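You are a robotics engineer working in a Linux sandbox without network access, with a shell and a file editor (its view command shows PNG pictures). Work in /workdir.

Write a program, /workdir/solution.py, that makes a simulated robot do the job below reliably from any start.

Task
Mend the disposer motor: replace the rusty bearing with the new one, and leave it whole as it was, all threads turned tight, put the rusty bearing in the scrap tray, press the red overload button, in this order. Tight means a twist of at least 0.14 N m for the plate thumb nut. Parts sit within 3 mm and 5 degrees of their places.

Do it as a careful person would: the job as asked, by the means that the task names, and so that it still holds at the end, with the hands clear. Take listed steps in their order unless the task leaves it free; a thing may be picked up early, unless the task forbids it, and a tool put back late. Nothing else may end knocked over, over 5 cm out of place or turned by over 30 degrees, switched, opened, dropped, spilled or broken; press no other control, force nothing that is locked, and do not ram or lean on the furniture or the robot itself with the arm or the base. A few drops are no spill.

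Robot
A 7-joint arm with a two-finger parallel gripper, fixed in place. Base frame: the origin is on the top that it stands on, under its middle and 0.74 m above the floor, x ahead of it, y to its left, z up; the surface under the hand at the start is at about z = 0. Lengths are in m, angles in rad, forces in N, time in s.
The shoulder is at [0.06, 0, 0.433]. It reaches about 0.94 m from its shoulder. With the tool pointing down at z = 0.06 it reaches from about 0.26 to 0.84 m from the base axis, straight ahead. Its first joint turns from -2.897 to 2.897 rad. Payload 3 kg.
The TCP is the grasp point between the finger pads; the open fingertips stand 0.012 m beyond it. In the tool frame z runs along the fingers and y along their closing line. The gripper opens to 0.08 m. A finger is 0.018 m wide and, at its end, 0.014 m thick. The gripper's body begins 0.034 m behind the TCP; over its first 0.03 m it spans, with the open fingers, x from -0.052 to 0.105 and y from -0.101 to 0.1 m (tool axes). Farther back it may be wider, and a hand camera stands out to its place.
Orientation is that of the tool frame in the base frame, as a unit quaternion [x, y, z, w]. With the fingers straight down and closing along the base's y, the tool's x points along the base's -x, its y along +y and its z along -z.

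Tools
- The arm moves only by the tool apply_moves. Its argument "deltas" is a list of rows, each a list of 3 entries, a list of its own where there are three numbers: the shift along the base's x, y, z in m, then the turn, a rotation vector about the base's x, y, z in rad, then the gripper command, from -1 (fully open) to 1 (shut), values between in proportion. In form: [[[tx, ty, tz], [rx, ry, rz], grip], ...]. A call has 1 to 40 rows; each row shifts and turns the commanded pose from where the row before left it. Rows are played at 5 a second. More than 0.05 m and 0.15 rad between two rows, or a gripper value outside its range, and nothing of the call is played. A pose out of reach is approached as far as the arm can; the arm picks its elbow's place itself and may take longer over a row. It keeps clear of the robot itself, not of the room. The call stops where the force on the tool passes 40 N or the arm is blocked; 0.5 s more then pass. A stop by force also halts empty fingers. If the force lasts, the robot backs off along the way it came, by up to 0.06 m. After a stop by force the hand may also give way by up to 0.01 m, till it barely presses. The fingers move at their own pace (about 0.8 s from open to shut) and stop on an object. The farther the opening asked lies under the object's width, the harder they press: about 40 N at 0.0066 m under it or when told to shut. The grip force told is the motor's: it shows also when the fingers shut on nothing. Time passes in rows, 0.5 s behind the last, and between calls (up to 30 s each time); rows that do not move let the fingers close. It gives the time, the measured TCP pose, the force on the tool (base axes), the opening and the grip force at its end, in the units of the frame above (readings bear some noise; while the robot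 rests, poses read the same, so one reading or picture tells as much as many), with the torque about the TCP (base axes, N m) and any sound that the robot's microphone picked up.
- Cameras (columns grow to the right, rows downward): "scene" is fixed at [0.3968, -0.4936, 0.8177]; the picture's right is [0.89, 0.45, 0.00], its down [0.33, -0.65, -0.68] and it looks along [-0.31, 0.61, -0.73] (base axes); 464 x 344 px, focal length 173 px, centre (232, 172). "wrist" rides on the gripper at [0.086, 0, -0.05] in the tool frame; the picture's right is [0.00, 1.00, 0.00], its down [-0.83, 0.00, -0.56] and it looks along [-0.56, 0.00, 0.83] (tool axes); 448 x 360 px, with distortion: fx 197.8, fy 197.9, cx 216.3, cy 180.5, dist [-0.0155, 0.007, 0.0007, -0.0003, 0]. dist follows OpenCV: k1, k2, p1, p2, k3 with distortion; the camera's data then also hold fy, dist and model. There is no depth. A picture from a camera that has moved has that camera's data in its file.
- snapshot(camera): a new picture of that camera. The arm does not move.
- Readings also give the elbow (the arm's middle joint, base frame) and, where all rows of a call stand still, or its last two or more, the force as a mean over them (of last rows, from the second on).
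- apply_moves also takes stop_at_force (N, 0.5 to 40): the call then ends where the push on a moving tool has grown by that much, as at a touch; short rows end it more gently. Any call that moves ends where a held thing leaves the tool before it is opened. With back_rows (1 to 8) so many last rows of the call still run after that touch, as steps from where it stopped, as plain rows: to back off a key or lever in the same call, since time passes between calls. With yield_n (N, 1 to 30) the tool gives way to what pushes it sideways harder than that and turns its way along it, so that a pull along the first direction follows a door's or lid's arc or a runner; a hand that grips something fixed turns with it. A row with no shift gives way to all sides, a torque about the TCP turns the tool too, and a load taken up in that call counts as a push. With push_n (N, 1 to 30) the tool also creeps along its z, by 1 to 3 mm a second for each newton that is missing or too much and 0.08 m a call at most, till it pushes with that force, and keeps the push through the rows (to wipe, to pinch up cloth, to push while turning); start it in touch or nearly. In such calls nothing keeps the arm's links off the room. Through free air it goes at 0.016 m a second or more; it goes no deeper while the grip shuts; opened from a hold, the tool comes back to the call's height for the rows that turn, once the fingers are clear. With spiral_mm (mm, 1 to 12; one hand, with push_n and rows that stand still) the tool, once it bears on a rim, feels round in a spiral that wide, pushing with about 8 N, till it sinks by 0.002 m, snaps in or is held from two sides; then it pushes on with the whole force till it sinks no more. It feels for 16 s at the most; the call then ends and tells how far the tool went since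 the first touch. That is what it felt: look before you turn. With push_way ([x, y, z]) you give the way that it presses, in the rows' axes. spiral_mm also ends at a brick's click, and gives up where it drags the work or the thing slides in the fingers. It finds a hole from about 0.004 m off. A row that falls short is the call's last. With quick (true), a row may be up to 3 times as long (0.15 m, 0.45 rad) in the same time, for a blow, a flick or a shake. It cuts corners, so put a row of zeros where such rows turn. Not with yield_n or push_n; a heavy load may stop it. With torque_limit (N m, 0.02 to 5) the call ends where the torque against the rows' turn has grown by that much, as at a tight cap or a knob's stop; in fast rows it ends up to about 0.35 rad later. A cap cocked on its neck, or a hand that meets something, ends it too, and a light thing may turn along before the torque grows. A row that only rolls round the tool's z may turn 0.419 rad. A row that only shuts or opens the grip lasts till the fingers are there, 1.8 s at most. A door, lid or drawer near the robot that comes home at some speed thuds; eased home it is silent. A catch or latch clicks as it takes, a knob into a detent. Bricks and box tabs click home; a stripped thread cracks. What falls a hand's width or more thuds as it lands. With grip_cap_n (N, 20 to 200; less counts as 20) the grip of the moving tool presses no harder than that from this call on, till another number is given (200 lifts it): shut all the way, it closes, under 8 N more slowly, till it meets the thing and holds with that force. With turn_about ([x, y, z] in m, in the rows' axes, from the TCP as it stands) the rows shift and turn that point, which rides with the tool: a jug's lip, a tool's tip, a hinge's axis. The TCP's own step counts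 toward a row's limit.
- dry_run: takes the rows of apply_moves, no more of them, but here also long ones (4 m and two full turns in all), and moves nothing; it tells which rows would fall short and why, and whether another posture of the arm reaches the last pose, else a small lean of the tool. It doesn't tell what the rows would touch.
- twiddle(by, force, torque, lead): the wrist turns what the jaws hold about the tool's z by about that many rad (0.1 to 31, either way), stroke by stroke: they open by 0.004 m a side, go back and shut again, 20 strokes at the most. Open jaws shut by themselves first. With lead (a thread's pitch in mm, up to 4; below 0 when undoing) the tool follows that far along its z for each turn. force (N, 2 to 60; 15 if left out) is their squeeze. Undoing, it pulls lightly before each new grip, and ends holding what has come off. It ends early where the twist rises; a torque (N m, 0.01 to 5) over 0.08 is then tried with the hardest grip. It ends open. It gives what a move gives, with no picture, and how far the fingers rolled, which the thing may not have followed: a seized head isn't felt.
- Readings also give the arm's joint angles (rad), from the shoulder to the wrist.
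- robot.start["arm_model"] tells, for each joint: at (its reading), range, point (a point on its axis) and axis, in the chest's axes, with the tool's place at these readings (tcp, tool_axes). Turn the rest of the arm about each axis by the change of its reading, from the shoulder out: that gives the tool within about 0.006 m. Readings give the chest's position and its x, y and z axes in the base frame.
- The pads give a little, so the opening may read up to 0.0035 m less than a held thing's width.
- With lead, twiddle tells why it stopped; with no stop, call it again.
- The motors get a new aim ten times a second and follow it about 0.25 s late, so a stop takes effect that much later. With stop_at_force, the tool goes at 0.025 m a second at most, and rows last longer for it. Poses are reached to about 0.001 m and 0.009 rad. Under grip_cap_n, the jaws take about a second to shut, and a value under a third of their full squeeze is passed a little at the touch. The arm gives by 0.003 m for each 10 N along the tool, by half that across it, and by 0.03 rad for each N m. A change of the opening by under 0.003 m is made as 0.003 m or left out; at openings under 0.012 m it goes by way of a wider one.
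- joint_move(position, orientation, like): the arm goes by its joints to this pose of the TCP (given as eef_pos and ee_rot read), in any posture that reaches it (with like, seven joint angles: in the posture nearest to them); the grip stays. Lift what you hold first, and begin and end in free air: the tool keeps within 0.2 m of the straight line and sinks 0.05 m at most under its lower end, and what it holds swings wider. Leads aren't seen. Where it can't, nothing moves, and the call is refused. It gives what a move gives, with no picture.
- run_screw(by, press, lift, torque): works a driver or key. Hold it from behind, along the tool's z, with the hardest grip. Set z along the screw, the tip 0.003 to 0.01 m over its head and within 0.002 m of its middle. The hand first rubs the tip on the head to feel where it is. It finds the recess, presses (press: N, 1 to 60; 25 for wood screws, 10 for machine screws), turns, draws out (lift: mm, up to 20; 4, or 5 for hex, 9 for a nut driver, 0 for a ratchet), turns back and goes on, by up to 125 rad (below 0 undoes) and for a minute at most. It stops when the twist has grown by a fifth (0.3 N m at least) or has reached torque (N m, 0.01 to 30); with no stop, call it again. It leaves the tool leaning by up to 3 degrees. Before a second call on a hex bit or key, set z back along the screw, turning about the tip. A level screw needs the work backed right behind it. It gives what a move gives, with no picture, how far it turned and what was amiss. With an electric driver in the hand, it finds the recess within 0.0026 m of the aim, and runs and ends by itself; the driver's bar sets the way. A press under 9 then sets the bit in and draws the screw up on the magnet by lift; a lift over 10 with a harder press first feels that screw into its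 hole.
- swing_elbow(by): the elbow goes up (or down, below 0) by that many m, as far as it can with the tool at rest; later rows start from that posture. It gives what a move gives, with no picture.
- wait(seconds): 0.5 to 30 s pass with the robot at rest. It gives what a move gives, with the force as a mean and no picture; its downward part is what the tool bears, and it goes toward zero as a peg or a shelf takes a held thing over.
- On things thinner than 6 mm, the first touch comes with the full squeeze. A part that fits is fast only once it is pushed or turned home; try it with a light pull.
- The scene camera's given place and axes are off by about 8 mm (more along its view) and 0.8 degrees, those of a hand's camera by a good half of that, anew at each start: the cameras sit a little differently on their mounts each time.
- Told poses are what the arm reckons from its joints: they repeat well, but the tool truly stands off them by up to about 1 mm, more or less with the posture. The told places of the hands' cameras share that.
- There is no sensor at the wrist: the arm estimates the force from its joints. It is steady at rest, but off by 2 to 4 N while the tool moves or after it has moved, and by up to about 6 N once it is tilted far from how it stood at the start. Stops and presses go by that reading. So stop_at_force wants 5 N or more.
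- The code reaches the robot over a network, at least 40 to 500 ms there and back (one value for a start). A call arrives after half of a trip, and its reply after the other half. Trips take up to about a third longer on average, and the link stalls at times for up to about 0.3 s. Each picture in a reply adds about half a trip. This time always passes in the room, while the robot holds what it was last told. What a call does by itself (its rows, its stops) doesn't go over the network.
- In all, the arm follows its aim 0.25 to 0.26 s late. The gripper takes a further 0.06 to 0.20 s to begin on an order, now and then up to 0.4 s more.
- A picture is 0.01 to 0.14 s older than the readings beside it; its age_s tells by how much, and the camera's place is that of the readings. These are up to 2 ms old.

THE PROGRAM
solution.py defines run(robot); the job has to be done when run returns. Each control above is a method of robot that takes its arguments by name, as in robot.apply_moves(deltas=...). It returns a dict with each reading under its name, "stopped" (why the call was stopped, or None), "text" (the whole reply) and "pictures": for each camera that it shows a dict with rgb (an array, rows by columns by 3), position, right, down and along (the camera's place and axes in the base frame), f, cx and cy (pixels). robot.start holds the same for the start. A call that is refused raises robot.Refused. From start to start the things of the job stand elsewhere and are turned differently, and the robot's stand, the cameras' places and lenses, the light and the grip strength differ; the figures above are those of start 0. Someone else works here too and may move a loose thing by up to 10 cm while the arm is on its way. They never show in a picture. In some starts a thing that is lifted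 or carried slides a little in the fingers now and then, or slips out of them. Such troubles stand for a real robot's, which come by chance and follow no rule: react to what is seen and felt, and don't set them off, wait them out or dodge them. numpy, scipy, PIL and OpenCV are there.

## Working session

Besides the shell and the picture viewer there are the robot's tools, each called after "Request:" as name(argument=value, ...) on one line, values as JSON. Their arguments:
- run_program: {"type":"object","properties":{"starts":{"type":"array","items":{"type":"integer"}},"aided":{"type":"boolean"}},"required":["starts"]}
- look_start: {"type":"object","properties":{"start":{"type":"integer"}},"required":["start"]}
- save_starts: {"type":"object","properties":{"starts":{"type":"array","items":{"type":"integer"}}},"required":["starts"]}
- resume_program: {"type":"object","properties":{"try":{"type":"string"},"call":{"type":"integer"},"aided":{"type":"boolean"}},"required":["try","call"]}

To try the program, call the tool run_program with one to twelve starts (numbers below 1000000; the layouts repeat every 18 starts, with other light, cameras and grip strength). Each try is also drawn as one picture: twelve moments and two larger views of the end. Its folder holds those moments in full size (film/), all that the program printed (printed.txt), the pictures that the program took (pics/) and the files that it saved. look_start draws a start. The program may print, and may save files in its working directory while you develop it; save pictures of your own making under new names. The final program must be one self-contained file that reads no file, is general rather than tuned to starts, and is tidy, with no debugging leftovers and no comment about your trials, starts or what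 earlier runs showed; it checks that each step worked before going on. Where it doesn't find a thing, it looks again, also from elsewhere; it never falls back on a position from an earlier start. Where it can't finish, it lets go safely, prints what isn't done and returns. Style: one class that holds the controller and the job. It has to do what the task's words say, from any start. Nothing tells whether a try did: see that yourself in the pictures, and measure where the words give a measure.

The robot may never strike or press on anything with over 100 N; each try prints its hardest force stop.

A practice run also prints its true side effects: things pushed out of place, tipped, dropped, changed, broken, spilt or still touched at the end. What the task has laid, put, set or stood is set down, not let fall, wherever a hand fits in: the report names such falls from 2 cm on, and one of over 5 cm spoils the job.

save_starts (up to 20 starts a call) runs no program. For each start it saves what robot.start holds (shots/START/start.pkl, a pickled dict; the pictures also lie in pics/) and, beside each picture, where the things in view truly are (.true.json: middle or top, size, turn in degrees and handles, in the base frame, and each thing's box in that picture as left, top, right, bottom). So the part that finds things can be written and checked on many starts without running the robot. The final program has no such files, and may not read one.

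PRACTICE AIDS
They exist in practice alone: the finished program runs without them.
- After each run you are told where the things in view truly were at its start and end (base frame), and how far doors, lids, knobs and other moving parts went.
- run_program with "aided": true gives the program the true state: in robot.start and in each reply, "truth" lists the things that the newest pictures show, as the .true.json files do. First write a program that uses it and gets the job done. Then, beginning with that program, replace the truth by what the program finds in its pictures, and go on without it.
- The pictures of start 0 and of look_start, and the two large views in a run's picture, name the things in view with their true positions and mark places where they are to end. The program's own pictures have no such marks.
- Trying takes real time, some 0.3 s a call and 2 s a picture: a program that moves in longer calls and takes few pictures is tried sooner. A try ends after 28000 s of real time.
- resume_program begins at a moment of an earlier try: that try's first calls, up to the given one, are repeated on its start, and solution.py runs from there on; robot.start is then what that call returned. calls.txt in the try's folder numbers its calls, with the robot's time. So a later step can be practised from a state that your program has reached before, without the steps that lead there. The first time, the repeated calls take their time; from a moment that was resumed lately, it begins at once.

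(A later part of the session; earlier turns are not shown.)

```bash
cd /workdir && cat src/20_vision.py
```

```text
    # ------------------------------------------------------------------ pictures

    @staticmethod
    def develop(picture, gap=0.08):
        """A picture with its colour cast removed, as Lab and as hue and saturation."""
        rgb = picture["rgb"].astype(np.float32) / 255
        soft = cv2.GaussianBlur(rgb, (0, 0), 1.5)[::3, ::3].reshape(-1, 3)
        top = soft.max(1)
        grey = soft[(top > 0.15) & (top < 0.95) & (top - soft.min(1) < 0.3 * top)]
        if len(grey) > 200:
            rgb = rgb / np.median(grey / grey.mean(1, keepdims=True), axis=0).astype(np.float32)
        rgb = np.clip(rgb, 0, 1)
        hsv = cv2.cvtColor(cv2.GaussianBlur(rgb, (0, 0), 0.7), cv2.COLOR_RGB2HSV)
        return {
            "lab": cv2.GaussianBlur(cv2.cvtColor(rgb, cv2.COLOR_RGB2Lab), (0, 0), 0.6),
            "hsv": hsv,
            "axes": Rotation.from_matrix(
                np.column_stack([picture[k] for k in ("right", "down", "along")])).as_matrix(),
            "origin": np.array(picture["position"], float),
            "focal": (picture["f"], picture.get("fy", picture["f"])),
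            "centre": (picture["cx"], picture["cy"]),
            "dist": picture.get("dist", np.zeros(5)),
            "gap": gap,
        }

    def camera(self, view, mount=None):
        """The camera's true place and axes: the told ones with the mount's error taken out."""
        if view["gap"] is None:
            return view["origin"], view["axes"]
        mount = self.mount if mount is None else mount
        return (view["origin"] + view["axes"] @ mount[:3],
                view["axes"] @ Rotation.from_rotvec(mount[3:]).as_matrix())

    def project(self, view, points, mount=None):
        origin, axes = self.camera(view, mount)
        local = (np.asarray(points) - origin) @ axes
        depth = np.maximum(local[..., 2], 1e-4)
        x, y = np.clip(local[..., 0] / depth, -3, 3), np.clip(local[..., 1] / depth, -3, 3)
        k1, k2, p1, p2, k3 = view["dist"]
        rr = x * x + y * y
        scale = 1 + rr * (k1 + rr * (k2 + rr * k3))
        u = x * scale + 2 * p1 * x * y + p2 * (rr + 2 * x * x)
        v = y * scale + 2 * p2 * x * y + p1 * (rr + 2 * y * y)
        return np.stack([u, v], -1) * view["focal"] + view["centre"]

    @staticmethod
    def in_sight(view, pixels):
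        """Which pixels lie inside the picture and clear of the fingers."""
        rows, cols = view["lab"].shape[:2]
        u, v = pixels[..., 0], pixels[..., 1]
        seen = (u > 3) & (u < cols - 4) & (v > 3) & (v < rows - 4)
        if view["gap"] is not None:
            x = np.abs(u - view["centre"][0]) / view["focal"][0]
            y = (v - view["centre"][1]) / view["focal"][1]
            inner = 5 * view["gap"]
            fingers = (y > 0.28) & (x > inner - 0.07) & (x < inner + 0.24 + 1.3 * (y - 0.28))
            seen &= ~fingers & (y < 0.78)
        return seen

    @staticmethod
    def sample(image, pixels):
        """The image's values at these pixels, interpolated."""
        flat = pixels.reshape(-1, 2).astype(np.float32)
        count = len(flat)
        flat = np.resize(flat, (count // 1024 + 1, 1024, 2))
        values = cv2.remap(image, flat, None, cv2.INTER_LINEAR, borderMode=cv2.BORDER_REPLICATE)
        return values.reshape(-1, *image.shape[2:])[:count].reshape(pixels.shape[:-1] + image.shape[2:])

    @staticmethod
    def tint(view, colour):
        """How well each pixel has the named colour, from 0 to 1."""
        hue, spread, least, most = COLOURS[colour]
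        h, s, v = cv2.split(view["hsv"])
        off = np.abs((h - hue + 180) % 360 - 180)
        return (np.clip((spread - off) / 5 + 1, 0, 1) * np.clip(np.minimum(s - least, most - s) / 0.12 + 1, 0, 1)
                * np.clip(v / 0.05 - 1, 0, 1)).astype(np.float32)

    # ------------------------------------------------------------------ outlines

    @staticmethod
    def outline(shape):
        """Points along a shape's edges and the edges' directions, in the shape's frame."""
        points, tangents = [], []
        for x, y, z, radius in shape["circles"]:
            angle = np.linspace(0, 2 * np.pi, int(np.clip(radius * 3500, 28, 130)), endpoint=False)
            cos, sin = np.cos(angle), np.sin(angle)
            points.append(np.column_stack([x + radius * cos, y + radius * sin, z + 0 * cos]))
            tangents.append(np.column_stack([-sin, cos, 0 * cos]))
        for x0, x1, y0, y1, z in shape.get("boxes", ()):
            corners = np.array([[x0, y0, z], [x1, y0, z], [x1, y1, z], [x0, y1, z]])
            for start, side in zip(corners, np.roll(corners, -1, 0) - corners):
                length = np.linalg.norm(side)
                share = np.linspace(0.07, 0.93, int(np.clip(length * 400, 8, 30)))
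                points.append(start + share[:, None] * side)
                tangents.append(np.tile(side / length, (len(share), 1)))
        return np.vstack(points), np.vstack(tangents)

    @staticmethod
    def turn(pose):
        """The rotation of a pose [x, y, z, yaw, tilt about x, tilt about y]."""
        return (Rotation.from_rotvec([pose[4], pose[5], 0]) * Rotation.from_euler("z", pose[3])).as_matrix()

    def placed(self, pose, points):
        return np.asarray(points) @ self.turn(pose).T + pose[:3]

    def edges(self, view, shape, pose, mount=None, held=False):
        """The outline points that the view can show, with their pixels and the normals there."""
        points, tangents = self.outline(shape)
        eye = (self.camera(view, mount)[0] - pose[:3]) @ self.turn(pose)
        seen = np.ones(len(points), bool)
        slope = (eye - points)[:, :2] / np.maximum(eye[2] - points[:, 2:], 1e-4)
        for x, y, low, high, radius in shape["solids"]:
            first = np.maximum(low - points[:, 2], 0.0003)
            last = high - points[:, 2]
            offset = points[:, :2] - (x, y)
            rise = np.clip(-(offset * slope).sum(1) / ((slope ** 2).sum(1) + 1e-9), first, last)
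            seen &= (last < first) | (np.linalg.norm(offset + slope * rise[:, None], axis=1) > radius)
        pixels = self.project(view, self.placed(pose, points), mount)
        along = self.project(view, self.placed(pose, points + 1e-4 * tangents), mount) - pixels
        normals = along[:, ::-1] * (1, -1) / (np.linalg.norm(along, axis=1, keepdims=True) + 1e-12)
        if held:
            seen &= (np.abs(normals[:, 1]) > 0.45) | (np.hypot(*points[:, :2].T) < 0.4 * view["gap"])
        else:
            seen &= self.in_sight(view, pixels)
        return points[seen], pixels[seen], normals[seen]

    def contrast(self, view, pixels, normals, reach):
        """The colour step across each pixel along its normal, per pixel of distance."""
        step = self.sample(view["lab"], pixels + reach * normals) - self.sample(view["lab"], pixels - reach * normals)
        return np.linalg.norm(step, axis=-1) / (2 * reach)

    def snap(self, view, shape, pose, spread, step, held=False):
        """The pose, shifted within the spread, at which the outline lies best on the picture's edges."""
        points, _, normals = self.edges(view, shape, pose, held=held)
        if len(points) < 12:
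            return pose
        thin = slice(None, None, len(points) // 220 + 1)
        points, normals = self.placed(pose, points[thin]), normals[thin]
        ticks = [np.arange(-int(s / step), int(s / step) + 1) * step for s in spread]
        shifts = np.stack(np.meshgrid(*ticks), -1).reshape(-1, 3)
        if held:
            shifts = shifts @ view["tool"].T
        pixels = self.project(view, points + shifts[:, None])
        score = np.tanh(self.contrast(view, pixels, normals, 1.0) / 4).mean(1)
        return pose + np.r_[shifts[np.argmax(score)], 0, 0, 0]

    def measure(self, view, shape, pose, reach, mount=None, held=False):
        """For each outline point, the nearest clear edge of the picture along its normal."""
        points, pixels, normals = self.edges(view, shape, pose, mount, held)
        if not len(points):
            return points, pixels, normals, np.zeros(0)
        offsets = np.arange(-reach - 0.5, reach + 0.6, 0.5)
        across = pixels[:, None] + offsets[:, None] * normals[:, None]
        steps = self.contrast(view, across, normals[:, None], 0.6)
        peak = (steps[:, 1:-1] >= steps[:, :-2]) & (steps[:, 1:-1] > steps[:, 2:])
        merit = peak * np.tanh(steps[:, 1:-1] / 8) * np.exp(-0.5 * (offsets[1:-1] / (0.6 * reach)) ** 2)
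        index = np.arange(len(points))
        best = merit.argmax(1)
        before, top, after = (steps[index, best + k] for k in range(3))
        exact = offsets[best + 1] + 0.25 * np.clip((after - before) / (2 * top - before - after + 1e-6), -1, 1)
        weight = peak[index, best] * np.clip((top - 0.8) / 2.5, 0, 1)
        return points, pixels + exact[:, None] * normals, normals, weight

    def fit(self, views, shape, pose, slack, reaches=(3, 2, 1.5, 1.5), mount_slack=np.zeros(6), held=False):
        """Fits a shape's pose, and the camera's mount if that has slack, to the edges in the views.

        Returns the pose, the mount and the share of the outline that lies on an edge.
        """
        start = np.r_[pose, self.mount]
        slack = np.r_[slack, mount_slack]
        basis = np.eye(12)
        if held:
            tool = views[0]["tool"]
            basis[:3, :3], basis[4:6, 4:6] = tool, tool[:2, :2]
        basis = (basis * slack)[:, slack > 0]
        unknown = np.zeros(basis.shape[1])
        share = 0.0
        for reach in reaches:
            state = start + basis @ unknown
            found = [self.measure(view, shape, state[:6], reach, state[6:], held) for view in views]
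            weight = np.concatenate([f[3] for f in found])
            if len(weight) < 12:
                return pose, self.mount, 0.0

            def misses(values):
                trial = start + basis @ values
                return np.concatenate([
                    ((self.project(view, self.placed(trial[:6], f[0]), trial[6:]) - f[1]) * f[2]).sum(1)
                    for view, f in zip(views, found)])

            miss = misses(unknown)
            slopes = np.column_stack([(misses(unknown + 0.01 * e) - miss) / 0.01 for e in np.eye(len(unknown))])
            for _ in range(6):
                firm = weight / (1 + (miss / (0.22 * reach)) ** 2) / EDGE_NOISE ** 2
                change = -np.linalg.solve(slopes.T @ (firm[:, None] * slopes) + np.eye(len(unknown)),
                                          slopes.T @ (firm * miss) + unknown)
                unknown, miss = unknown + change, miss + slopes @ change
            share = float(np.mean(weight * (np.abs(miss) < 0.7)))
        state = start + basis @ unknown
        return state[:6], state[6:], share
```

```bash
cd /workdir && cat src/30_find.py
```

```text
    # ------------------------------------------------------------------ finding things

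    def plan_view(self, view, centre, half, z, cell):
        """The pixels of a level square grid round the centre, and the grid's points."""
        ticks = np.arange(-int(half / cell), int(half / cell) + 1) * cell
        x, y = np.meshgrid(centre[0] + ticks, centre[1] + ticks)
        points = np.stack([x, y, np.full_like(x, z)], -1)
        return self.project(view, points).astype(np.float32), points

    def round_places(self, view, shape, centre, radius, floor, count):
        """The places where the shape's top circles fit the picture's edges best."""
        circles = [c for c in shape["circles"] if c[:2] == (0, 0)]
        z = circles[0][2]
        radii = [c[3] for c in circles if abs(c[2] - z) < 0.0015]
        origin = self.camera(view)[0]
        cell = max(radius / 170, 0.8 * (origin[2] - floor - z) / view["focal"][0], max(radii) / 40)
        pixels, points = self.plan_view(view, centre, radius + max(radii), floor + z, cell)
        lab = cv2.GaussianBlur(self.sample(view["lab"], pixels), (0, 0), 0.8)
        gy, gx = np.gradient(lab, axis=(0, 1))
        norm = self.in_sight(view, pixels) / ((gx * gx + gy * gy).sum(-1) + 1.5 ** 2)
        ticks = np.arange(-int(max(radii) / cell) - 3, int(max(radii) / cell) + 4)
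        x, y = np.meshgrid(ticks, ticks)
        ring = sum(np.exp(-0.5 * (np.hypot(x, y) - r / cell) ** 2) for r in radii)
        angle = 2 * np.arctan2(y, x)
        score = sum(cv2.filter2D((field * norm).astype(np.float32), -1, ring * wave / ring.sum(),
                                 borderType=cv2.BORDER_CONSTANT)
                    for field, wave in (((gx * gx - gy * gy).sum(-1), np.cos(angle)),
                                        (2 * (gx * gy).sum(-1), np.sin(angle))))
        if not shape.get("keyed"):
            spot = shape["spots"][0]
            band = np.exp(-0.5 * (np.hypot(x, y) - spot[3] / cell) ** 2)
            tint = self.sample(self.tint(view, spot[4]), pixels)
            score *= 0.5 + cv2.filter2D(tint, -1, band / band.sum())
        score[np.linalg.norm(points[..., :2] - centre[:2], axis=-1) > radius] = 0
        peaks = np.argwhere((score == cv2.dilate(score, np.ones((9, 9)))) & (score > 0.04))
        peaks = sorted(peaks, key=lambda p: -score[tuple(p)])[:count]
        return [points[tuple(p)][:2] for p in peaks]

    def colour_match(self, view, shape, poses):
        """How well the shape's coloured spots are matched at each pose."""
        x, y, z, radius, colour = shape["spots"][0]
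        angle = np.linspace(0, 2 * np.pi, 24, endpoint=False)
        ring = np.column_stack([x + radius * np.cos(angle), y + radius * np.sin(angle), z + 0 * angle])
        pixels = self.project(view, [self.placed(pose, ring) for pose in poses])
        return self.sample(self.tint(view, colour), pixels).mean(1)

    def evenness(self, view, shape, pose):
        """How much of the colour on a round part's top depends on nothing but the distance from its axis."""
        *_, z, radius = shape["circles"][0]
        angle = np.linspace(0, 2 * np.pi, 24, endpoint=False)
        radii = np.linspace(0.1, 1.0, 12)[:, None] * radius
        points = np.stack([radii * np.cos(angle), radii * np.sin(angle), z + 0 * radii * angle], -1)
        lab = self.sample(view["lab"], self.project(view, self.placed(pose, points)))
        return float(lab.mean(1).var(0).sum() / (lab.reshape(-1, 3).var(0).sum() + 1.0))

    def behind_motor(self, view, points):
        """Which of the points on the bench the motor hides from the camera."""
        origin = self.camera(view)[0]
        hidden = False
        for z in np.linspace(0, MOTOR_HEIGHT, 10):
            ray = points[..., :2] + (origin[:2] - points[..., :2]) * z / origin[2]
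            hidden = hidden | (np.linalg.norm(ray - self.motor[:2], axis=-1) < MOTOR_RADIUS + 0.01)
        return hidden & (points[..., 2] < 0.1) & (origin[2] > MOTOR_HEIGHT)

    def best_turn(self, view, shape, pose):
        """The pose turned so that the shape's off-centre marks lie on the picture's."""
        points, tangents = self.outline(dict(shape, circles=[c for c in shape["circles"] if c[:2] != (0, 0)]))
        poses = [np.r_[pose[:3], yaw, 0, 0] for yaw in np.arange(-np.pi, np.pi, 0.035)]
        pixels = self.project(view, [self.placed(p, points) for p in poses])
        along = self.project(view, [self.placed(p, points + 1e-4 * tangents) for p in poses]) - pixels
        normals = along[..., ::-1] * (1, -1) / (np.linalg.norm(along, axis=-1, keepdims=True) + 1e-12)
        edge = (np.tanh(self.contrast(view, pixels, normals, 1.5) / 3) * self.in_sight(view, pixels)).mean(1)
        return poses[int(np.argmax(edge + 0.3 * self.colour_match(view, shape, poses)))]

    def sightings(self, view, shape, centre, radius, floor=0.0, count=4):
        """Poses of the shape near the centre in a view, each with its quality, the best first."""
        keyed = shape.get("keyed", False)
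        rough = 0.003 if self.calibrated and view["gap"] is not None else 0.012
        found = []
        for place in self.round_places(view, shape, centre, radius, floor, count):
            pose = np.r_[place, floor, 0, 0, 0]
            if keyed:
                pose = self.best_turn(view, shape, pose)
                pose = self.snap(view, shape, pose, (rough, rough, rough), rough / 3)
            pose, _, share = self.fit([view], shape, pose, [0.004, 0.004, rough, 0.05 * keyed, 0, 0])
            match = self.colour_match(view, shape, [pose])[0]
            shown = self.in_sight(view, self.project(view, self.placed(pose, self.outline(shape)[0]))).mean()
            if share > 0.35 and match > 0.25 and shown > 0.55 and (keyed or not self.behind_motor(view, pose[:3])):
                evenness = 1.0 if keyed else self.evenness(view, shape, pose)
                found.append((share * min(1.0, match + 0.6) * min(1.0, evenness + 0.35), pose))
        return sorted(found, key=lambda item: -item[0])

    def agreed_sighting(self, views, name, centre, radius):
        """The summed quality and the pose of the sighting on the bench that the views agree on best."""
        seen = [(quality, pose) for view in views
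                for quality, pose in self.sightings(view, PARTS[name], centre, radius, count=10)
                if all(np.linalg.norm((pose[:3] - place)[:2]) > 0.012 for _, place in self.known_parts())]
        votes = [(sum(quality for quality, other in seen if np.linalg.norm((other - pose)[:2]) < 0.007), pose)
                 for _, pose in sorted(seen, key=lambda sighting: -sighting[0])]
        return max(votes, key=lambda vote: vote[0], default=(0, np.zeros(6)))

    def motor_shape(self):
        """The motor with the parts that are on it now."""
        shape = {key: list(value) if isinstance(value, list) else value for key, value in HOUSING.items()}
        shape["boxes"] = list(HOUSING["boxes"])
        if "plate" not in self.fitted:
            shape["circles"] += OPEN_TOP
            return shape
        for seat in ("plate", "near stud", "far stud"):
            if seat in self.fitted:
                part, (x, _, z) = PARTS[self.fitted[seat]], SEATS[seat]
                shape["circles"] += [(c[0] + x, c[1], c[2] + z, c[3]) for c in part["circles"]]
                shape["boxes"] += [(*b[:4], b[4] + z) for b in part.get("boxes", ())]
                shape["solids"] += [(s[0] + x, s[1], s[2] + z, s[3] + z, s[4]) for s in part["solids"]]
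        return shape

    def seat(self, name):
        return self.placed(self.motor, SEATS[name])

    def find_motor(self):
        """Finds the motor in the first pictures, else by looking all round, and goes over it."""
        pictures = self.robot.start["pictures"]

        def views():
            yield self.develop(pictures["wrist"], self.state["finger_gap"])
            yield self.develop(pictures["scene"], None)
            for height, lean in ((0.4, 0.0), (0.36, 0.3)):
                self.go(self.at_height(height))
                for turn in (0.0, 1.5, 3.0, -1.5):
                    if self.glide(np.r_[self.aim[:3], self.polar(self.aim)[1] + turn, lean]):
                        yield self.look()

        shape = self.motor_shape()
        for view in views():
            for _, pose in self.sightings(view, shape, SHOULDER, 0.72, count=6)[:2]:
                if self.polar(pose)[0] < 0.3:
                    continue
                self.motor = pose
                self.go(self.at_height(min(self.aim[2], 0.4)))
                above = self.look_down(pose[:2] - 0.04 * self.heading(self.polar(pose)[1]))
                seen = self.sightings(above, shape, pose, 0.15)
                if seen and seen[0][0] > 0.5:
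                    self.motor = seen[0][1] * (1, 1, 0, 1, 0, 0)
                    self.mount[2] += seen[0][1][2]
                    return above
        raise RuntimeError("the motor was not found")

    def calibrate(self):
        """Finds how the hand camera truly sits, from views of the motor with the hand turned and shifted."""
        shape = self.motor_shape()
        marks, rough_mount = self.outline(shape)[0][::10], self.mount
        for _ in range(3):
            angle = self.polar(self.motor)[1]
            views, pixels = [], []
            for turn, side, z in ((-1.4, 0.045, 0.25), (-0.3, -0.045, 0.23), (0.8, 0.0, 0.215),
                                  (1.9, 0.045, 0.23), (3.0, -0.045, 0.25)):
                place = self.motor[:2] + side * self.heading(angle + np.pi / 2)
                self.travel([*place, z, angle + turn, 0])
                view = self.look()
                seen = self.sightings(view, shape, self.motor, 0.13, count=2)
                if seen:
                    pose = self.fit([view], shape, seen[0][1], [0.005, 0.005, 0.005, 0.03, 0.02, 0.02])[0]
                    views.append(view)
                    pixels.append(self.project(view, self.placed(pose, marks)))
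                    self.motor = pose * (1, 1, 0, 1, 0, 0)
            if len(views) < 4:
                continue

            def misses(values):
                points = self.placed(np.r_[values[:2], 0, values[2], 0, 0], marks)
                return np.concatenate([(self.project(view, points, values[3:]) - seen).ravel()
                                       for view, seen in zip(views, pixels)] + [values[3:] / 0.005])

            guess = least_squares(misses, np.r_[self.motor[[0, 1, 3]], np.zeros(6)], loss="cauchy", x_scale=0.01).x
            self.mount = guess[3:]
            pose, self.mount, share = self.fit(
                views, shape, np.r_[guess[:2], 0, guess[2], 0, 0], [0.005, 0.005, 0, 0.03, 0.002, 0.002],
                mount_slack=np.repeat([0.005, 0.01], 3))
            if share > 0.55:
                self.motor, self.calibrated = pose * (1, 1, 0, 1, 0, 0), True
                return
            self.mount = rough_mount
        raise RuntimeError("the hand camera could not be calibrated on the motor")

    def check_motor(self, view, keep=False):
        """Measures the motor's place again; tells whether it still stands where it stood."""
        shape = self.motor_shape()
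        pose, _, share = self.fit([view], shape, self.motor, [0.002, 0.002, 0.0005, 0.01, 0, 0], (4, 2.5, 1.5, 1.5))
        if share > 0.45:
            if not keep or np.linalg.norm((pose - self.motor)[:2]) > 0.0025:
                self.motor = pose * (1, 1, 0, 1, 0, 0)
            return True
        for height in (None, 0.33, 0.4):
            if height:
                view = self.look_down(self.motor, height)
            seen = self.sightings(view, shape, self.motor, 0.2)
            if seen and seen[0][0] > 0.4:
                self.motor = seen[0][1] * (1, 1, 0, 1, 0, 0)
                return False
        raise RuntimeError("the motor is not where it stood and was not found again")

    def find_tray(self, view, centre, radius):
        """The middle and the rim of the red scrap tray in a view, or None."""
        cell = 0.002
        pixels, points = self.plan_view(view, centre, radius + 0.09, SCRAP_RIM - 0.004, cell)
        red = (self.sample(self.tint(view, "red"), pixels) > 0.5) & self.in_sight(view, pixels)
        red = cv2.morphologyEx(red.astype(np.uint8), cv2.MORPH_OPEN, np.ones((3, 3)))
        for contour in cv2.findContours(red, cv2.RETR_EXTERNAL, cv2.CHAIN_APPROX_SIMPLE)[0]:
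            box = cv2.minAreaRect(contour)
            if cv2.contourArea(contour) * cell ** 2 > 0.007 and 0.09 < min(box[1]) * cell <= max(box[1]) * cell < 0.16:
                corners = points[0, 0, :2] + cv2.boxPoints(box) * cell
                return {"middle": corners.mean(0),
                        "rim": np.linspace(corners, np.roll(corners, 1, 0), 20).reshape(-1, 2)}
        return None

    def map_bench(self, views):
        """Maps how far each place on the bench is from its edge and from the things on it."""
        cell = 0.004
        plain, covered, slopes = 0, 0, []
        for view in views:
            pixels, points = self.plan_view(view, self.motor, 0.56, 0.0, cell)
            origin = self.camera(view)[0]
            seen = self.in_sight(view, pixels) & (np.linalg.norm(points - origin, axis=-1) < 0.75)
            seen &= ~self.behind_motor(view, points)
            lab = self.sample(view["lab"], pixels)
            odd = (np.hypot(lab[..., 1], lab[..., 2]) > 9) | (lab[..., 0] < 0.45 * np.median(lab[seen][:, 0]))
            gy, gx = np.gradient(cv2.GaussianBlur(lab[..., 0], (0, 0), 1.0))
            even = cv2.erode((seen & ~odd).astype(np.uint8), np.ones((9, 9))) > 0
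            slopes.append(np.column_stack([points[even][:, :2], gx[even], gy[even]]))
            plain = plain | (seen & ~odd)
            covered = covered | (seen & odd)
        points = points[..., :2]
        covered = cv2.morphologyEx(covered.astype(np.uint8), cv2.MORPH_OPEN, np.ones((2, 2)))
        on_bench = [self.motor[:2]] + [item["pose"][:2] for item in self.lying]
        on_bench += [self.tray["middle"]] if self.tray else []
        inside = np.full(covered.shape, np.inf)
        for normal, offset in self.bench_edges(np.vstack(slopes), np.array(on_bench + [np.zeros(2)])):
            inside = np.minimum(inside, offset - points @ normal)
        unknown = cv2.morphologyEx(covered, cv2.MORPH_OPEN, np.ones((4, 4))) * (inside > 0)
        for place, size in zip(on_bench, (0.16, 0.11, 0.11)):
            unknown[np.linalg.norm(points - place, axis=-1) < size] = 0
        covered = cv2.morphologyEx(covered, cv2.MORPH_CLOSE, cv2.getStructuringElement(cv2.MORPH_ELLIPSE, (17, 17)))
        room, elbow_room = (cv2.distanceTransform(free.astype(np.uint8), cv2.DIST_L2, 5) * cell
                            for free in ((plain > 0) & (covered == 0), unknown == 0))
        kept = np.s_[::2, ::2]
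        self.bench = {"points": points[kept].reshape(-1, 2), "room": room[kept].ravel(),
                      "elbow room": elbow_room[kept].ravel(), "inside": inside[kept].ravel()}

    @staticmethod
    def bench_edges(slopes, on_bench):
        """Long, sharp, straight lines that leave the given places well on one side."""
        best = []
        for angle in np.radians(np.arange(0, 360, 0.5)):
            normal = np.array([np.cos(angle), np.sin(angle)])
            least = (on_bench @ normal).max() + 0.1
            bins = np.round((slopes[:, :2] @ normal - least) / 0.004).astype(int) + 6
            kept = (bins >= 0) & (bins < 130)
            total = np.bincount(bins[kept], np.tanh(slopes[kept, 2:] @ normal / 0.8), 130)
            score = np.abs(total[4:-4] - (total[:-8] + total[8:]) / 2)
            best.append((score.max(), normal, least + (score.argmax() - 2) * 0.004))
        edges = []
        for score, normal, offset in sorted(best, key=lambda line: -line[0]):
            if score > 100 and all(normal @ other < 0.7 for other, _ in edges):
                edges.append((normal, offset))
        return edges

    def free_spots(self, name):
        """Places on the bench for a part, the best first: near the motor, in easy reach, clear of everything."""
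        points = self.bench["points"]
        half = MOTOR_RADIUS if name == "plate" else 0.025
        reach = np.linalg.norm(points - SHOULDER, axis=1)
        away = np.linalg.norm(points - self.motor[:2], axis=1)
        sideways = np.abs((points - self.motor[:2]) @ self.heading(self.polar(self.motor)[1] + np.pi / 2))
        room = np.minimum(self.bench["room"], self.bench["inside"] - 0.005) - half
        cost = (np.abs(away - 0.215) + 0.3 * np.abs(reach - 0.5) + 3 * np.maximum(0.34 - reach, 0)
                - 0.7 * np.minimum(self.bench["inside"] - half, 0.07)
                - np.minimum(self.bench["elbow room"], 0.2) - 2 * np.minimum(sideways, 0.14))
        taken = [(item["pose"][:2], item["name"]) for item in self.lying]
        if name != "plate":
            if self.fitted.get("plate") and "new bearing" not in self.fitted.values():
                taken += [(spot, "plate") for spot in self.free_spots("plate")[:1]]
            cost += sum(0.4 * np.linalg.norm(points - place, axis=1) for place, other in taken if other == "plate")
        for place, other in taken:
            size = MOTOR_RADIUS if other == "plate" else 0.025
            room = np.minimum(room, np.linalg.norm(points - place, axis=1) - size - half)
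        usable = (room > 0.006) & (reach > 0.3) & (reach < 0.72) & (away > 0.19) & (self.bench["elbow room"] > 0.11)
        spots = []
        for spot in points[usable][np.argsort((cost - 3 * np.minimum(room, 0.02))[usable])]:
            if len(spots) < 6 and all(np.linalg.norm(spot - other) > 0.04 for other in spots):
                yaws = self.wrist_yaws(spot, np.arange(0, 6.28, 0.4))
                if any(self.clearance(np.r_[spot, PARTS[name]["grasp"], yaw, 0]) > 0.02 for yaw in yaws):
                    spots.append(spot)
        return spots

    def survey(self):
        """Finds the motor, the scrap tray, the new bearing and room to lay parts down."""
        views = [self.find_motor()]
        outward = self.heading(self.polar(self.motor)[1])
        views.append(self.look_down(self.motor[:2] + 0.14 * outward))
        views.append(self.look_down(self.motor[:2] - 0.24 * outward))
        self.calibrate()
        for view in views:
            self.tray = self.find_tray(view, self.motor, 0.5) or self.tray
        self.lying = []
        spare = self.note_lying("new bearing", np.r_[self.motor[:2] - 0.24 * outward, 0, 0, 0, 0], lost=True)
        quality, pose = self.agreed_sighting(views, "new bearing", self.motor, 0.42)
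        if quality > 0.5:
            spare["pose"] = pose
        else:
            self.search(spare)
        spare["pose"][2], spare["lost"] = TRAY_FLOOR, False
        self.map_bench(views)
        if not self.free_spots("plate"):
            raise RuntimeError("there is no room on the bench for the plate")
```

```bash
cd /workdir && cat src/35_lost.py src/40_hold.py
```

```text
    # ------------------------------------------------------------------ parts that lie askew

    @staticmethod
    def unit(vectors):
        return vectors / (np.linalg.norm(vectors, axis=-1, keepdims=True) + 1e-9)

    def evidence(self, view, colour, blur):
        """Per pixel: the direction of the edge there as a doubled angle, its strength, and the colour's match."""
        gy, gx = np.gradient(view["lab"], axis=(0, 1))
        energy = (gx * gx + gy * gy).sum(-1) + 2.0 ** 2
        layers = [(gx * gx - gy * gy).sum(-1) / energy, 2 * (gx * gy).sum(-1) / energy, self.tint(view, colour)]
        sight = self.in_sight(view, np.moveaxis(np.indices(energy.shape)[::-1], 0, -1))
        return cv2.GaussianBlur(np.dstack(layers).astype(np.float32) * sight[..., None], (0, 0), blur)

    def ring_scores(self, view, evidence, shape, centres, axes, count):
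        """How well a ring with each of these centres and axes explains the view's edges and colours."""
        half = shape["height"] / 2
        rings = np.array([c[2:] for c in shape["circles"] if c[:2] == (0, 0)]) - (half, 0)
        angle = (np.arange(count) + 0.5) * 2 * np.pi / count
        around = np.column_stack([np.cos(angle), np.sin(angle), 0 * angle])
        points, tangents = [], []
        for z, radius in rings:
            covered = any(abs(r - radius) < 0.001 and above > z + 0.004 for above, r in rings)
            shown = around[: count // 2 if covered else count]
            points += [radius * shown + (0, 0, z)]
            tangents += [np.cross((0, 0, radius), shown) * 2 * np.pi / count]
            if covered:
                points += [np.array([(side * radius, 0, z + k * half / 2) for side in (-1, 1) for k in (1, 3)])]
                tangents += [np.tile((0, 0, half), (4, 1))]
        points, tangents = np.vstack(points), np.vstack(tangents)
        sight = self.unit(self.camera(view)[0] - centres)
        up = axes * np.sign((axes * sight).sum(1, keepdims=True))
        across = self.unit(np.cross(sight, up))
        frames = np.stack([across, np.cross(up, across), up], 1)
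        pixels = self.project(view, centres[:, None] + points @ frames)
        along = self.project(view, centres[:, None] + (points + tangents) @ frames) - pixels
        found = self.sample(evidence, pixels)
        u, v = along[..., 0], along[..., 1]
        length = np.hypot(u, v) + 1e-6
        match = ((v * v - u * u) * found[..., 0] - 2 * u * v * found[..., 1]) / length ** 2
        edge = 1.15 * match.mean(1) if shape.get("keyed") else (match * length).sum(1) / length.sum(1)
        *_, z, radius, colour = shape["spots"][-1]
        spot = radius * around + (0, 0, z - half)
        wall = rings[0, 1] * around[1: count // 2 - 1]
        face, wall = (self.sample(evidence, self.project(view, centres[:, None] + p @ frames))[..., 2].mean(1)
                      for p in (spot, wall))
        facing = (up * sight).sum(1)
        wall = {"blue": 0.5, "steel": face}.get(colour, wall)
        return edge * (0.3 + 0.7 * (facing * face + (1 - facing) * wall))

    def relief(self, points, margin):
        """The height of the known things under the points; a margin widens what stands up."""
        local = (points[..., :2] - self.motor[:2]) @ self.turn(self.motor)[:2, :2]
        heights = BOARD_TOP * (np.abs(local) < np.add(HOUSING["boxes"][0][1:4:2], margin)).all(-1)
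        rings = [(*self.placed(self.motor, (x, y, 0))[:2], *rest) for x, y, *rest in RELIEF]
        rings += [(*place[:2], -1, c[3], place[2] + c[2]) for name, place in self.known_parts()
                  for c in PARTS[name]["circles"] if c[:2] == (0, 0)]
        for x, y, inner, outer, top in rings:
            radius = np.hypot(points[..., 0] - x, points[..., 1] - y)
            heights = np.maximum(heights, top * ((radius > inner - margin) & (radius < outer + margin)))
        return heights

    def known_parts(self):
        return ([(name, self.seat(seat)) for seat, name in self.fitted.items()]
                + [(item["name"], item["pose"][:3]) for item in self.lying if not item["lost"]])

    def resting(self, shape, places, axes, margin):
        """How high the centre of a part with this axis lies when it is lowered onto each place."""
        radius, half = shape["circles"][0][3], shape["height"] / 2
        around = self.heading(np.arange(12) * np.pi / 6).T
        top = shape["circles"][0][2] - half
        points = np.vstack([np.column_stack([r * around, np.full(12, z)])
                            for r, z in ((radius, -half), (0.65 * radius, -half), (radius, top))])
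        up = axes * np.where(axes[:, 2:] < 0, -1, 1)
        across = self.unit(np.cross(up, (1e-4, 0, 1)))
        offsets = points @ np.stack([across, np.cross(up, across), up], 1)
        under = self.relief(places[:, None, :2] + offsets[..., :2], margin)
        if shape.get("keyed"):
            under[under > 0.1] = np.maximum(under[under > 0.1], SEATS["plate"][2])
        return (under - offsets[..., 2]).max(1)

    def propped(self):
        """Centres and axes of the plate as it stands on its edge and leans on the motor."""
        azimuth, tilt, floor = (grid.ravel() for grid in np.meshgrid(
            np.arange(0, 2 * np.pi, 0.035), np.arange(0.6, 1.56, 0.04), (0, BOARD_TOP)))
        out = np.minimum((SEATS["plate"][2] - floor) / np.tan(tilt), 2 * MOTOR_RADIUS * np.cos(tilt))
        out += MOTOR_RADIUS * (1 - np.cos(tilt))
        axes = np.column_stack([(np.sin(tilt) * self.heading(azimuth)).T, np.cos(tilt)])
        middles = np.column_stack([self.motor[:2] + (out * self.heading(azimuth)).T,
                                   floor + MOTOR_RADIUS * np.sin(tilt)])
        return middles + PARTS["plate"]["height"] / 2 * axes, axes

    def guesses(self, views, layers, shape, place, radius):
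        """Centres and axes with which a part may have come to rest round the place."""
        ticks = np.arange(-radius, radius, 0.004)
        places = np.stack(np.meshgrid(ticks, ticks), -1).reshape(-1, 2)
        places = place + places[np.linalg.norm(places, axis=1) < radius]
        upright = np.tile((0.0, 0.0, 1.0), (len(places), 1))
        centres = np.column_stack([places, self.resting(shape, places, upright, -0.0025)])
        promise = 0
        for view, layer in zip(views, layers):
            if shape.get("keyed"):
                promise += self.ring_scores(view, cv2.GaussianBlur(layer, (0, 0), 2), shape, centres, upright, 24)
            else:
                promise += self.sample(cv2.GaussianBlur(layer[..., 2], (0, 0), 6), self.project(view, centres))
        tilts = (0, 0.13, 0.3, 0.7) if shape.get("keyed") else (0, 0.5, 1.0, 1.5)
        axes = [np.r_[np.sin(tilt) * self.heading(2 * np.pi * k / count), np.cos(tilt)]
                for tilt, count in zip(tilts, (1, 7, 12, 13)) for k in range(count)]
        places = places[np.argsort(-promise)[:700]]
        places, axes = np.repeat(places, len(axes), 0), np.tile(axes, (len(places), 1))
        low, high = (self.resting(shape, places, axes, margin) for margin in (-0.0025, 0.0015))
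        levels = [(low + k * 0.007, low > -1) for k in range(3)] + [(high, high > low + 0.018)]
        poses = [(np.column_stack([places, z])[kept], axes[kept]) for z, kept in levels]
        return [np.vstack(values) for values in zip(*poses, *[self.propped()] * shape.get("keyed", 0))]

    def locate(self, views, item, place, radius):
        """The score, centre and axis of the pose round the place that fits the part best in all views."""
        shape = PARTS[item["name"]]
        doubts = [(spot + (0, 0, 0.006), 0.0) for name, spot in self.known_parts()
                  if "plate" not in (name, item["name"])]
        doubts += [(spot, 0.8) for spot, _ in item["misses"]]

        def scores(layers, centres, axes, count):
            blocks = [slice(k, k + 4000) for k in range(0, len(centres), 4000)]
            seen = np.array([self.in_sight(view, self.project(view, centres)) & ~self.behind_motor(view, centres)
                             for view in views])
            score = [np.concatenate([self.ring_scores(view, layer, shape, centres[b], axes[b], count) for b in blocks])
                     for view, layer in zip(views, layers)]
            score = (seen * score).sum(0) / np.maximum(seen.sum(0), 2.1)
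            for spot, trust in doubts:
                score[np.linalg.norm(centres - spot, axis=1) < 0.012] *= trust
            return score

        def likely(centres, axes):
            low, high = (self.resting(shape, centres, axes, margin) for margin in (-0.0025, 0.0015))
            return 1 - 60 * np.maximum(low - centres[:, 2] - 0.002, 0) - 25 * np.maximum(centres[:, 2] - high - 0.002, 0)

        coarse, fine = ([self.evidence(view, shape["spots"][-1][4], blur) for view in views] for blur in (1.3, 0.6))
        centres, axes = self.guesses(views, coarse, shape, place, radius)
        count = 24 if shape.get("keyed") else 12
        best = np.argsort(-scores(coarse, centres, axes, count))[:150]
        centres, axes = centres[best], axes[best]
        chance, tilting = np.random.default_rng(0), 0.0024 / shape["circles"][0][3]
        for spread, kept in ((1.0, 100), (0.7, 60), (0.5, 40), (0.35, 20), (0.25, 10), (0.15, 1)):
            noise = spread * chance.normal(size=(2, len(centres), 40, 3)) * (np.arange(40) > 0)[:, None]
            tried = centres[:, None] + 0.0015 * noise[0], self.unit(axes[:, None] + tilting * noise[1])
            flat = [values.reshape(-1, 3) for values in tried]
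            score = (scores(coarse if spread > 0.6 else fine, *flat, 2 * count) * likely(*flat)).reshape(-1, 40)
            best = np.argsort(-score.max(1))[:kept]
            centres, axes = (values[best, score[best].argmax(1)] for values in tried)
        return score.max(), centres[0], axes[0] * np.sign(axes[0, 2])

    # ------------------------------------------------------------------ taking up and setting down

    def note_lying(self, name, pose, lost=False):
        """Remembers a part that lies loose, and with it the places and yaws at which the hand has missed it."""
        self.lying.append({"name": name, "pose": pose, "lost": lost, "misses": []})
        return self.lying[-1]

    @staticmethod
    def missed_yaws(item):
        return [yaw for spot, yaw in item["misses"] if np.linalg.norm((spot - item["pose"][:3])[:2]) < 0.012]

    def try_for(self, item, taking, *arguments):
        """Tries to take a lying part; after a miss the part counts as lost."""
        try:
            taking(item, *arguments)
        except RuntimeError:
            item["misses"].append((item["pose"][:3] + (0, 0, PARTS[item["name"]]["height"] / 2), self.aim[3]))
            item["lost"] = True
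            raise

    def note_hold(self, name, pose):
        """Remembers how the part at this pose sits in the hand."""
        tool = self.tool.as_matrix()
        self.held, self.hold = name, (tool.T @ (pose[:3] - self.tcp), tool.T @ self.turn(pose))
        self.askew = None

    def held_pose(self):
        tool = self.tool.as_matrix()
        axes = tool @ self.hold[1]
        tilt = np.cross((0, 0, 1), axes[:, 2])
        tilt *= np.arccos(np.clip(axes[2, 2], -1, 1)) / (np.linalg.norm(tilt) + 1e-9)
        level = Rotation.from_rotvec(-tilt).as_matrix() @ axes
        return np.r_[self.tcp + tool @ self.hold[0], np.arctan2(level[1, 0], level[0, 0]), tilt[:2]]

    def check_hold(self, view):
        """Measures how the part sits in the fingers now; tells whether it could be made out."""
        shape, pose = PARTS[self.held], self.held_pose()
        yaw = 0.03 * shape.get("keyed", False)
        fitted, _, share = self.fit([view], shape, pose, [0.001, 0.001, 0.0002, yaw, 0.005, 0.005], held=True)
        if share < 0.5:
            pose = self.snap(view, shape, pose, (0.008, 0, 0.008), 0.001, held=True)
            slid, _, better = self.fit([view], shape, pose, [0.002, 0.001, 0.002, 3 * yaw, 0.03, 0.2], held=True)
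            if better > share + 0.08:
                fitted, share = slid, better
        if share > 0.35:
            self.note_hold(self.held, fitted)
        return share > 0.35

    def carrying(self, place, yaw):
        """The stance that holds the part level at the place."""
        offset, axes = self.hold
        lean = np.arctan2(axes[0, 2], -axes[2, 2])
        lean *= abs(lean) > 0.04
        return np.r_[place - self.attitude(yaw, lean).apply(offset), yaw, lean]

    def grasping(self, name, pose, yaw, lean=0.0):
        """The stance that takes a part by its sides with the fingertips just over its underside."""
        turn = self.attitude(yaw, lean)
        lowest = turn.apply([-np.sign(lean) * FINGER_HALF_WIDTH, 0, FINGERTIP])
        on_axis = turn.apply([-np.clip(lean / 0.75, -1, 1) * FINGER_HALF_WIDTH, 0, FINGERTIP])
        return np.r_[pose[:2] - on_axis[:2], pose[2] + PARTS[name]["grasp"] - FINGERTIP - lowest[2], yaw, lean]

    def roomiest(self, name, stances, item=None):
        """A few unlike ones of the stances, with room for the hand and for the fingers round the part."""
        ring = np.array([self.heading(angle) for angle in np.linspace(0, 2 * np.pi, 80)])
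        board = self.outline(HOUSING)[0]
        things = [self.placed(self.motor, board)[:, :2]] + ([self.tray["rim"]] if self.tray else [])
        things += [other["pose"][:2] + PARTS[other["name"]]["circles"][0][3] * ring
                   for other in self.lying if other is not item]
        things = np.vstack(things)
        fingers = (FINGER_HALF_WIDTH, (PARTS[name]["width"] + SPARE_GAP) / 2 + FINGER_THICKNESS)
        rated = []
        for stance in stances:
            offsets = (things - stance[:2]) @ np.column_stack([self.heading(stance[3] + k) for k in (0, np.pi / 2)])
            finger_room = np.linalg.norm(np.maximum(np.abs(offsets) - fingers, 0), axis=1).min()
            room = self.clearance(stance)
            if room > MARGIN and finger_room > 0:
                turning = abs(stance[3] - self.polar(stance)[1] - np.mean(WRIST_TURN))
                rated.append((min(room, 0.03) + 2 * min(finger_room, 0.008) - 0.002 * turning, stance))
        chosen = []
        for _, stance in sorted(rated, key=lambda pair: -pair[0]):
            if all(abs(stance[3] - other[3]) > 0.35 for other in chosen):
                chosen.append(stance)
        return chosen[:4]

    def grasps(self, item):
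        """Stances to take a lying part, the upright ones first."""
        name, pose = item["name"], item["pose"]
        yaws = self.wrist_yaws(pose)
        if name == "plate":
            turns = [t for t in np.arange(4) * np.pi / 2 if self.wrist_yaws(self.motor, [self.motor[3] + t])]
            yaws = self.wrist_yaws(pose, pose[3] + np.array(turns))
        for lean in LEANS:
            stances = [self.grasping(name, pose, yaw, lean) for yaw in yaws]
            yield from self.roomiest(name, [s for s in stances if not self.stand_hides(s, pose[:3])], item)

    def stand_hides(self, stance, point):
        """Whether the robot's stand is in the camera's line to the point, from a little over the stance."""
        eye = stance[:3] + self.attitude(*stance[3:]).apply(CAMERA) + (0, 0, 0.025)
        line = np.linspace(point, eye, 30)
        return ((line > STAND[0] - 0.005) & (line < STAND[1] + (0.005, 0.005, 0))).all(1).any()

    def pick(self, name):
        self.try_for(next(item for item in self.lying if item["name"] == name), self.take_up)

    def take_up(self, item):
        """Takes up a part that lies flat."""
        name, floor = item["name"], item["pose"][2]
        self.jaws(PARTS[name]["width"] + SPARE_GAP)
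        for _ in range(3):
            stance = self.go_down(self.grasps(item), 0.1 if name == "plate" else 0.065)
            view = self.look()
            seen = self.sightings(view, PARTS[name], item["pose"], 0.025, floor)
            if not seen:
                break
            moved = seen[0][1] - item["pose"]
            item["pose"] = np.r_[seen[0][1][:2], floor, seen[0][1][3:]]
            turned = ((moved[3] + np.pi) % (2 * np.pi) - np.pi) * (name == "plate")
            if np.linalg.norm(moved[:2]) < 0.008 and abs(turned) < 0.15:
                self.close_on(item, view, stance[3] + turned, stance[4])
            self.rise()
            if self.held:
                return
        raise RuntimeError(f"the {name} is not seen where it lay")

    def close_on(self, item, view, yaw, lean):
        """Goes down round a part that the view shows, checks its place again and grips it."""
        name, shape = item["name"], PARTS[item["name"]]
        keyed = shape.get("keyed", False)
        pose = self.fit([view], shape, item["pose"], [0.003, 0.003, 0.001, 0.03 * keyed, 0, 0])[0]
        stance = self.grasping(name, pose, yaw, lean)
        self.go(stance + (0, 0, 0.025, 0, 0))
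        views = [view, self.look()]
        pose, _, share = self.fit(views, shape, pose, [0.002, 0.002, 0.002, 0.03 * keyed, 0, 0])
        if share < 0.5:
            raise RuntimeError(f"the {name} does not lie flat")
        item["pose"] = pose
        stance = self.grasping(name, pose, yaw, lean)
        self.go(stance + (0, 0, 0.02, 0, 0))
        if self.touch(stance[2], 8) and self.tcp[2] > stance[2] + 0.003:
            raise RuntimeError(f"the fingers did not get down round the {name}")
        self.settle()
        self.jaws(0)
        if not self.gripping(name):
            raise RuntimeError(f"the {name} was not gripped")
        self.lying = [other for other in self.lying if other is not item]
        self.note_hold(name, pose)
        self.check_hold(self.look())

    def set_down(self, places):
        """Sets the held part down at the first of the places that the arm can get to."""
        name = self.held
        stance = self.go_down((stance for place in places for stance in self.roomiest(
            name, [self.carrying(place, yaw) for yaw in self.wrist_yaws(place)])), 0.04)
        place = stance[:3] + self.attitude(*stance[3:]).apply(self.hold[0])
        self.check_hold(self.look())
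        stance = self.carrying(place, stance[3])
        self.go(stance + (0, 0, 0.02, 0, 0))
        if not self.touch(stance[2] - 0.008) or self.held_pose()[2] > place[2] + 0.006:
            self.bench["room"] = np.minimum(self.bench["room"],
                                            np.linalg.norm(self.bench["points"] - place[:2], axis=1))
            raise RuntimeError(f"the place for the {name} was not free")
        pose = self.held_pose()
        self.jaws(PARTS[name]["width"] + SPARE_GAP)
        self.note_lying(name, np.r_[pose[:2], place[2], pose[3], 0, 0])
        self.rise()

    def lay_aside(self):
        self.set_down(np.r_[spot, 0.0] for spot in self.free_spots(self.held))
```

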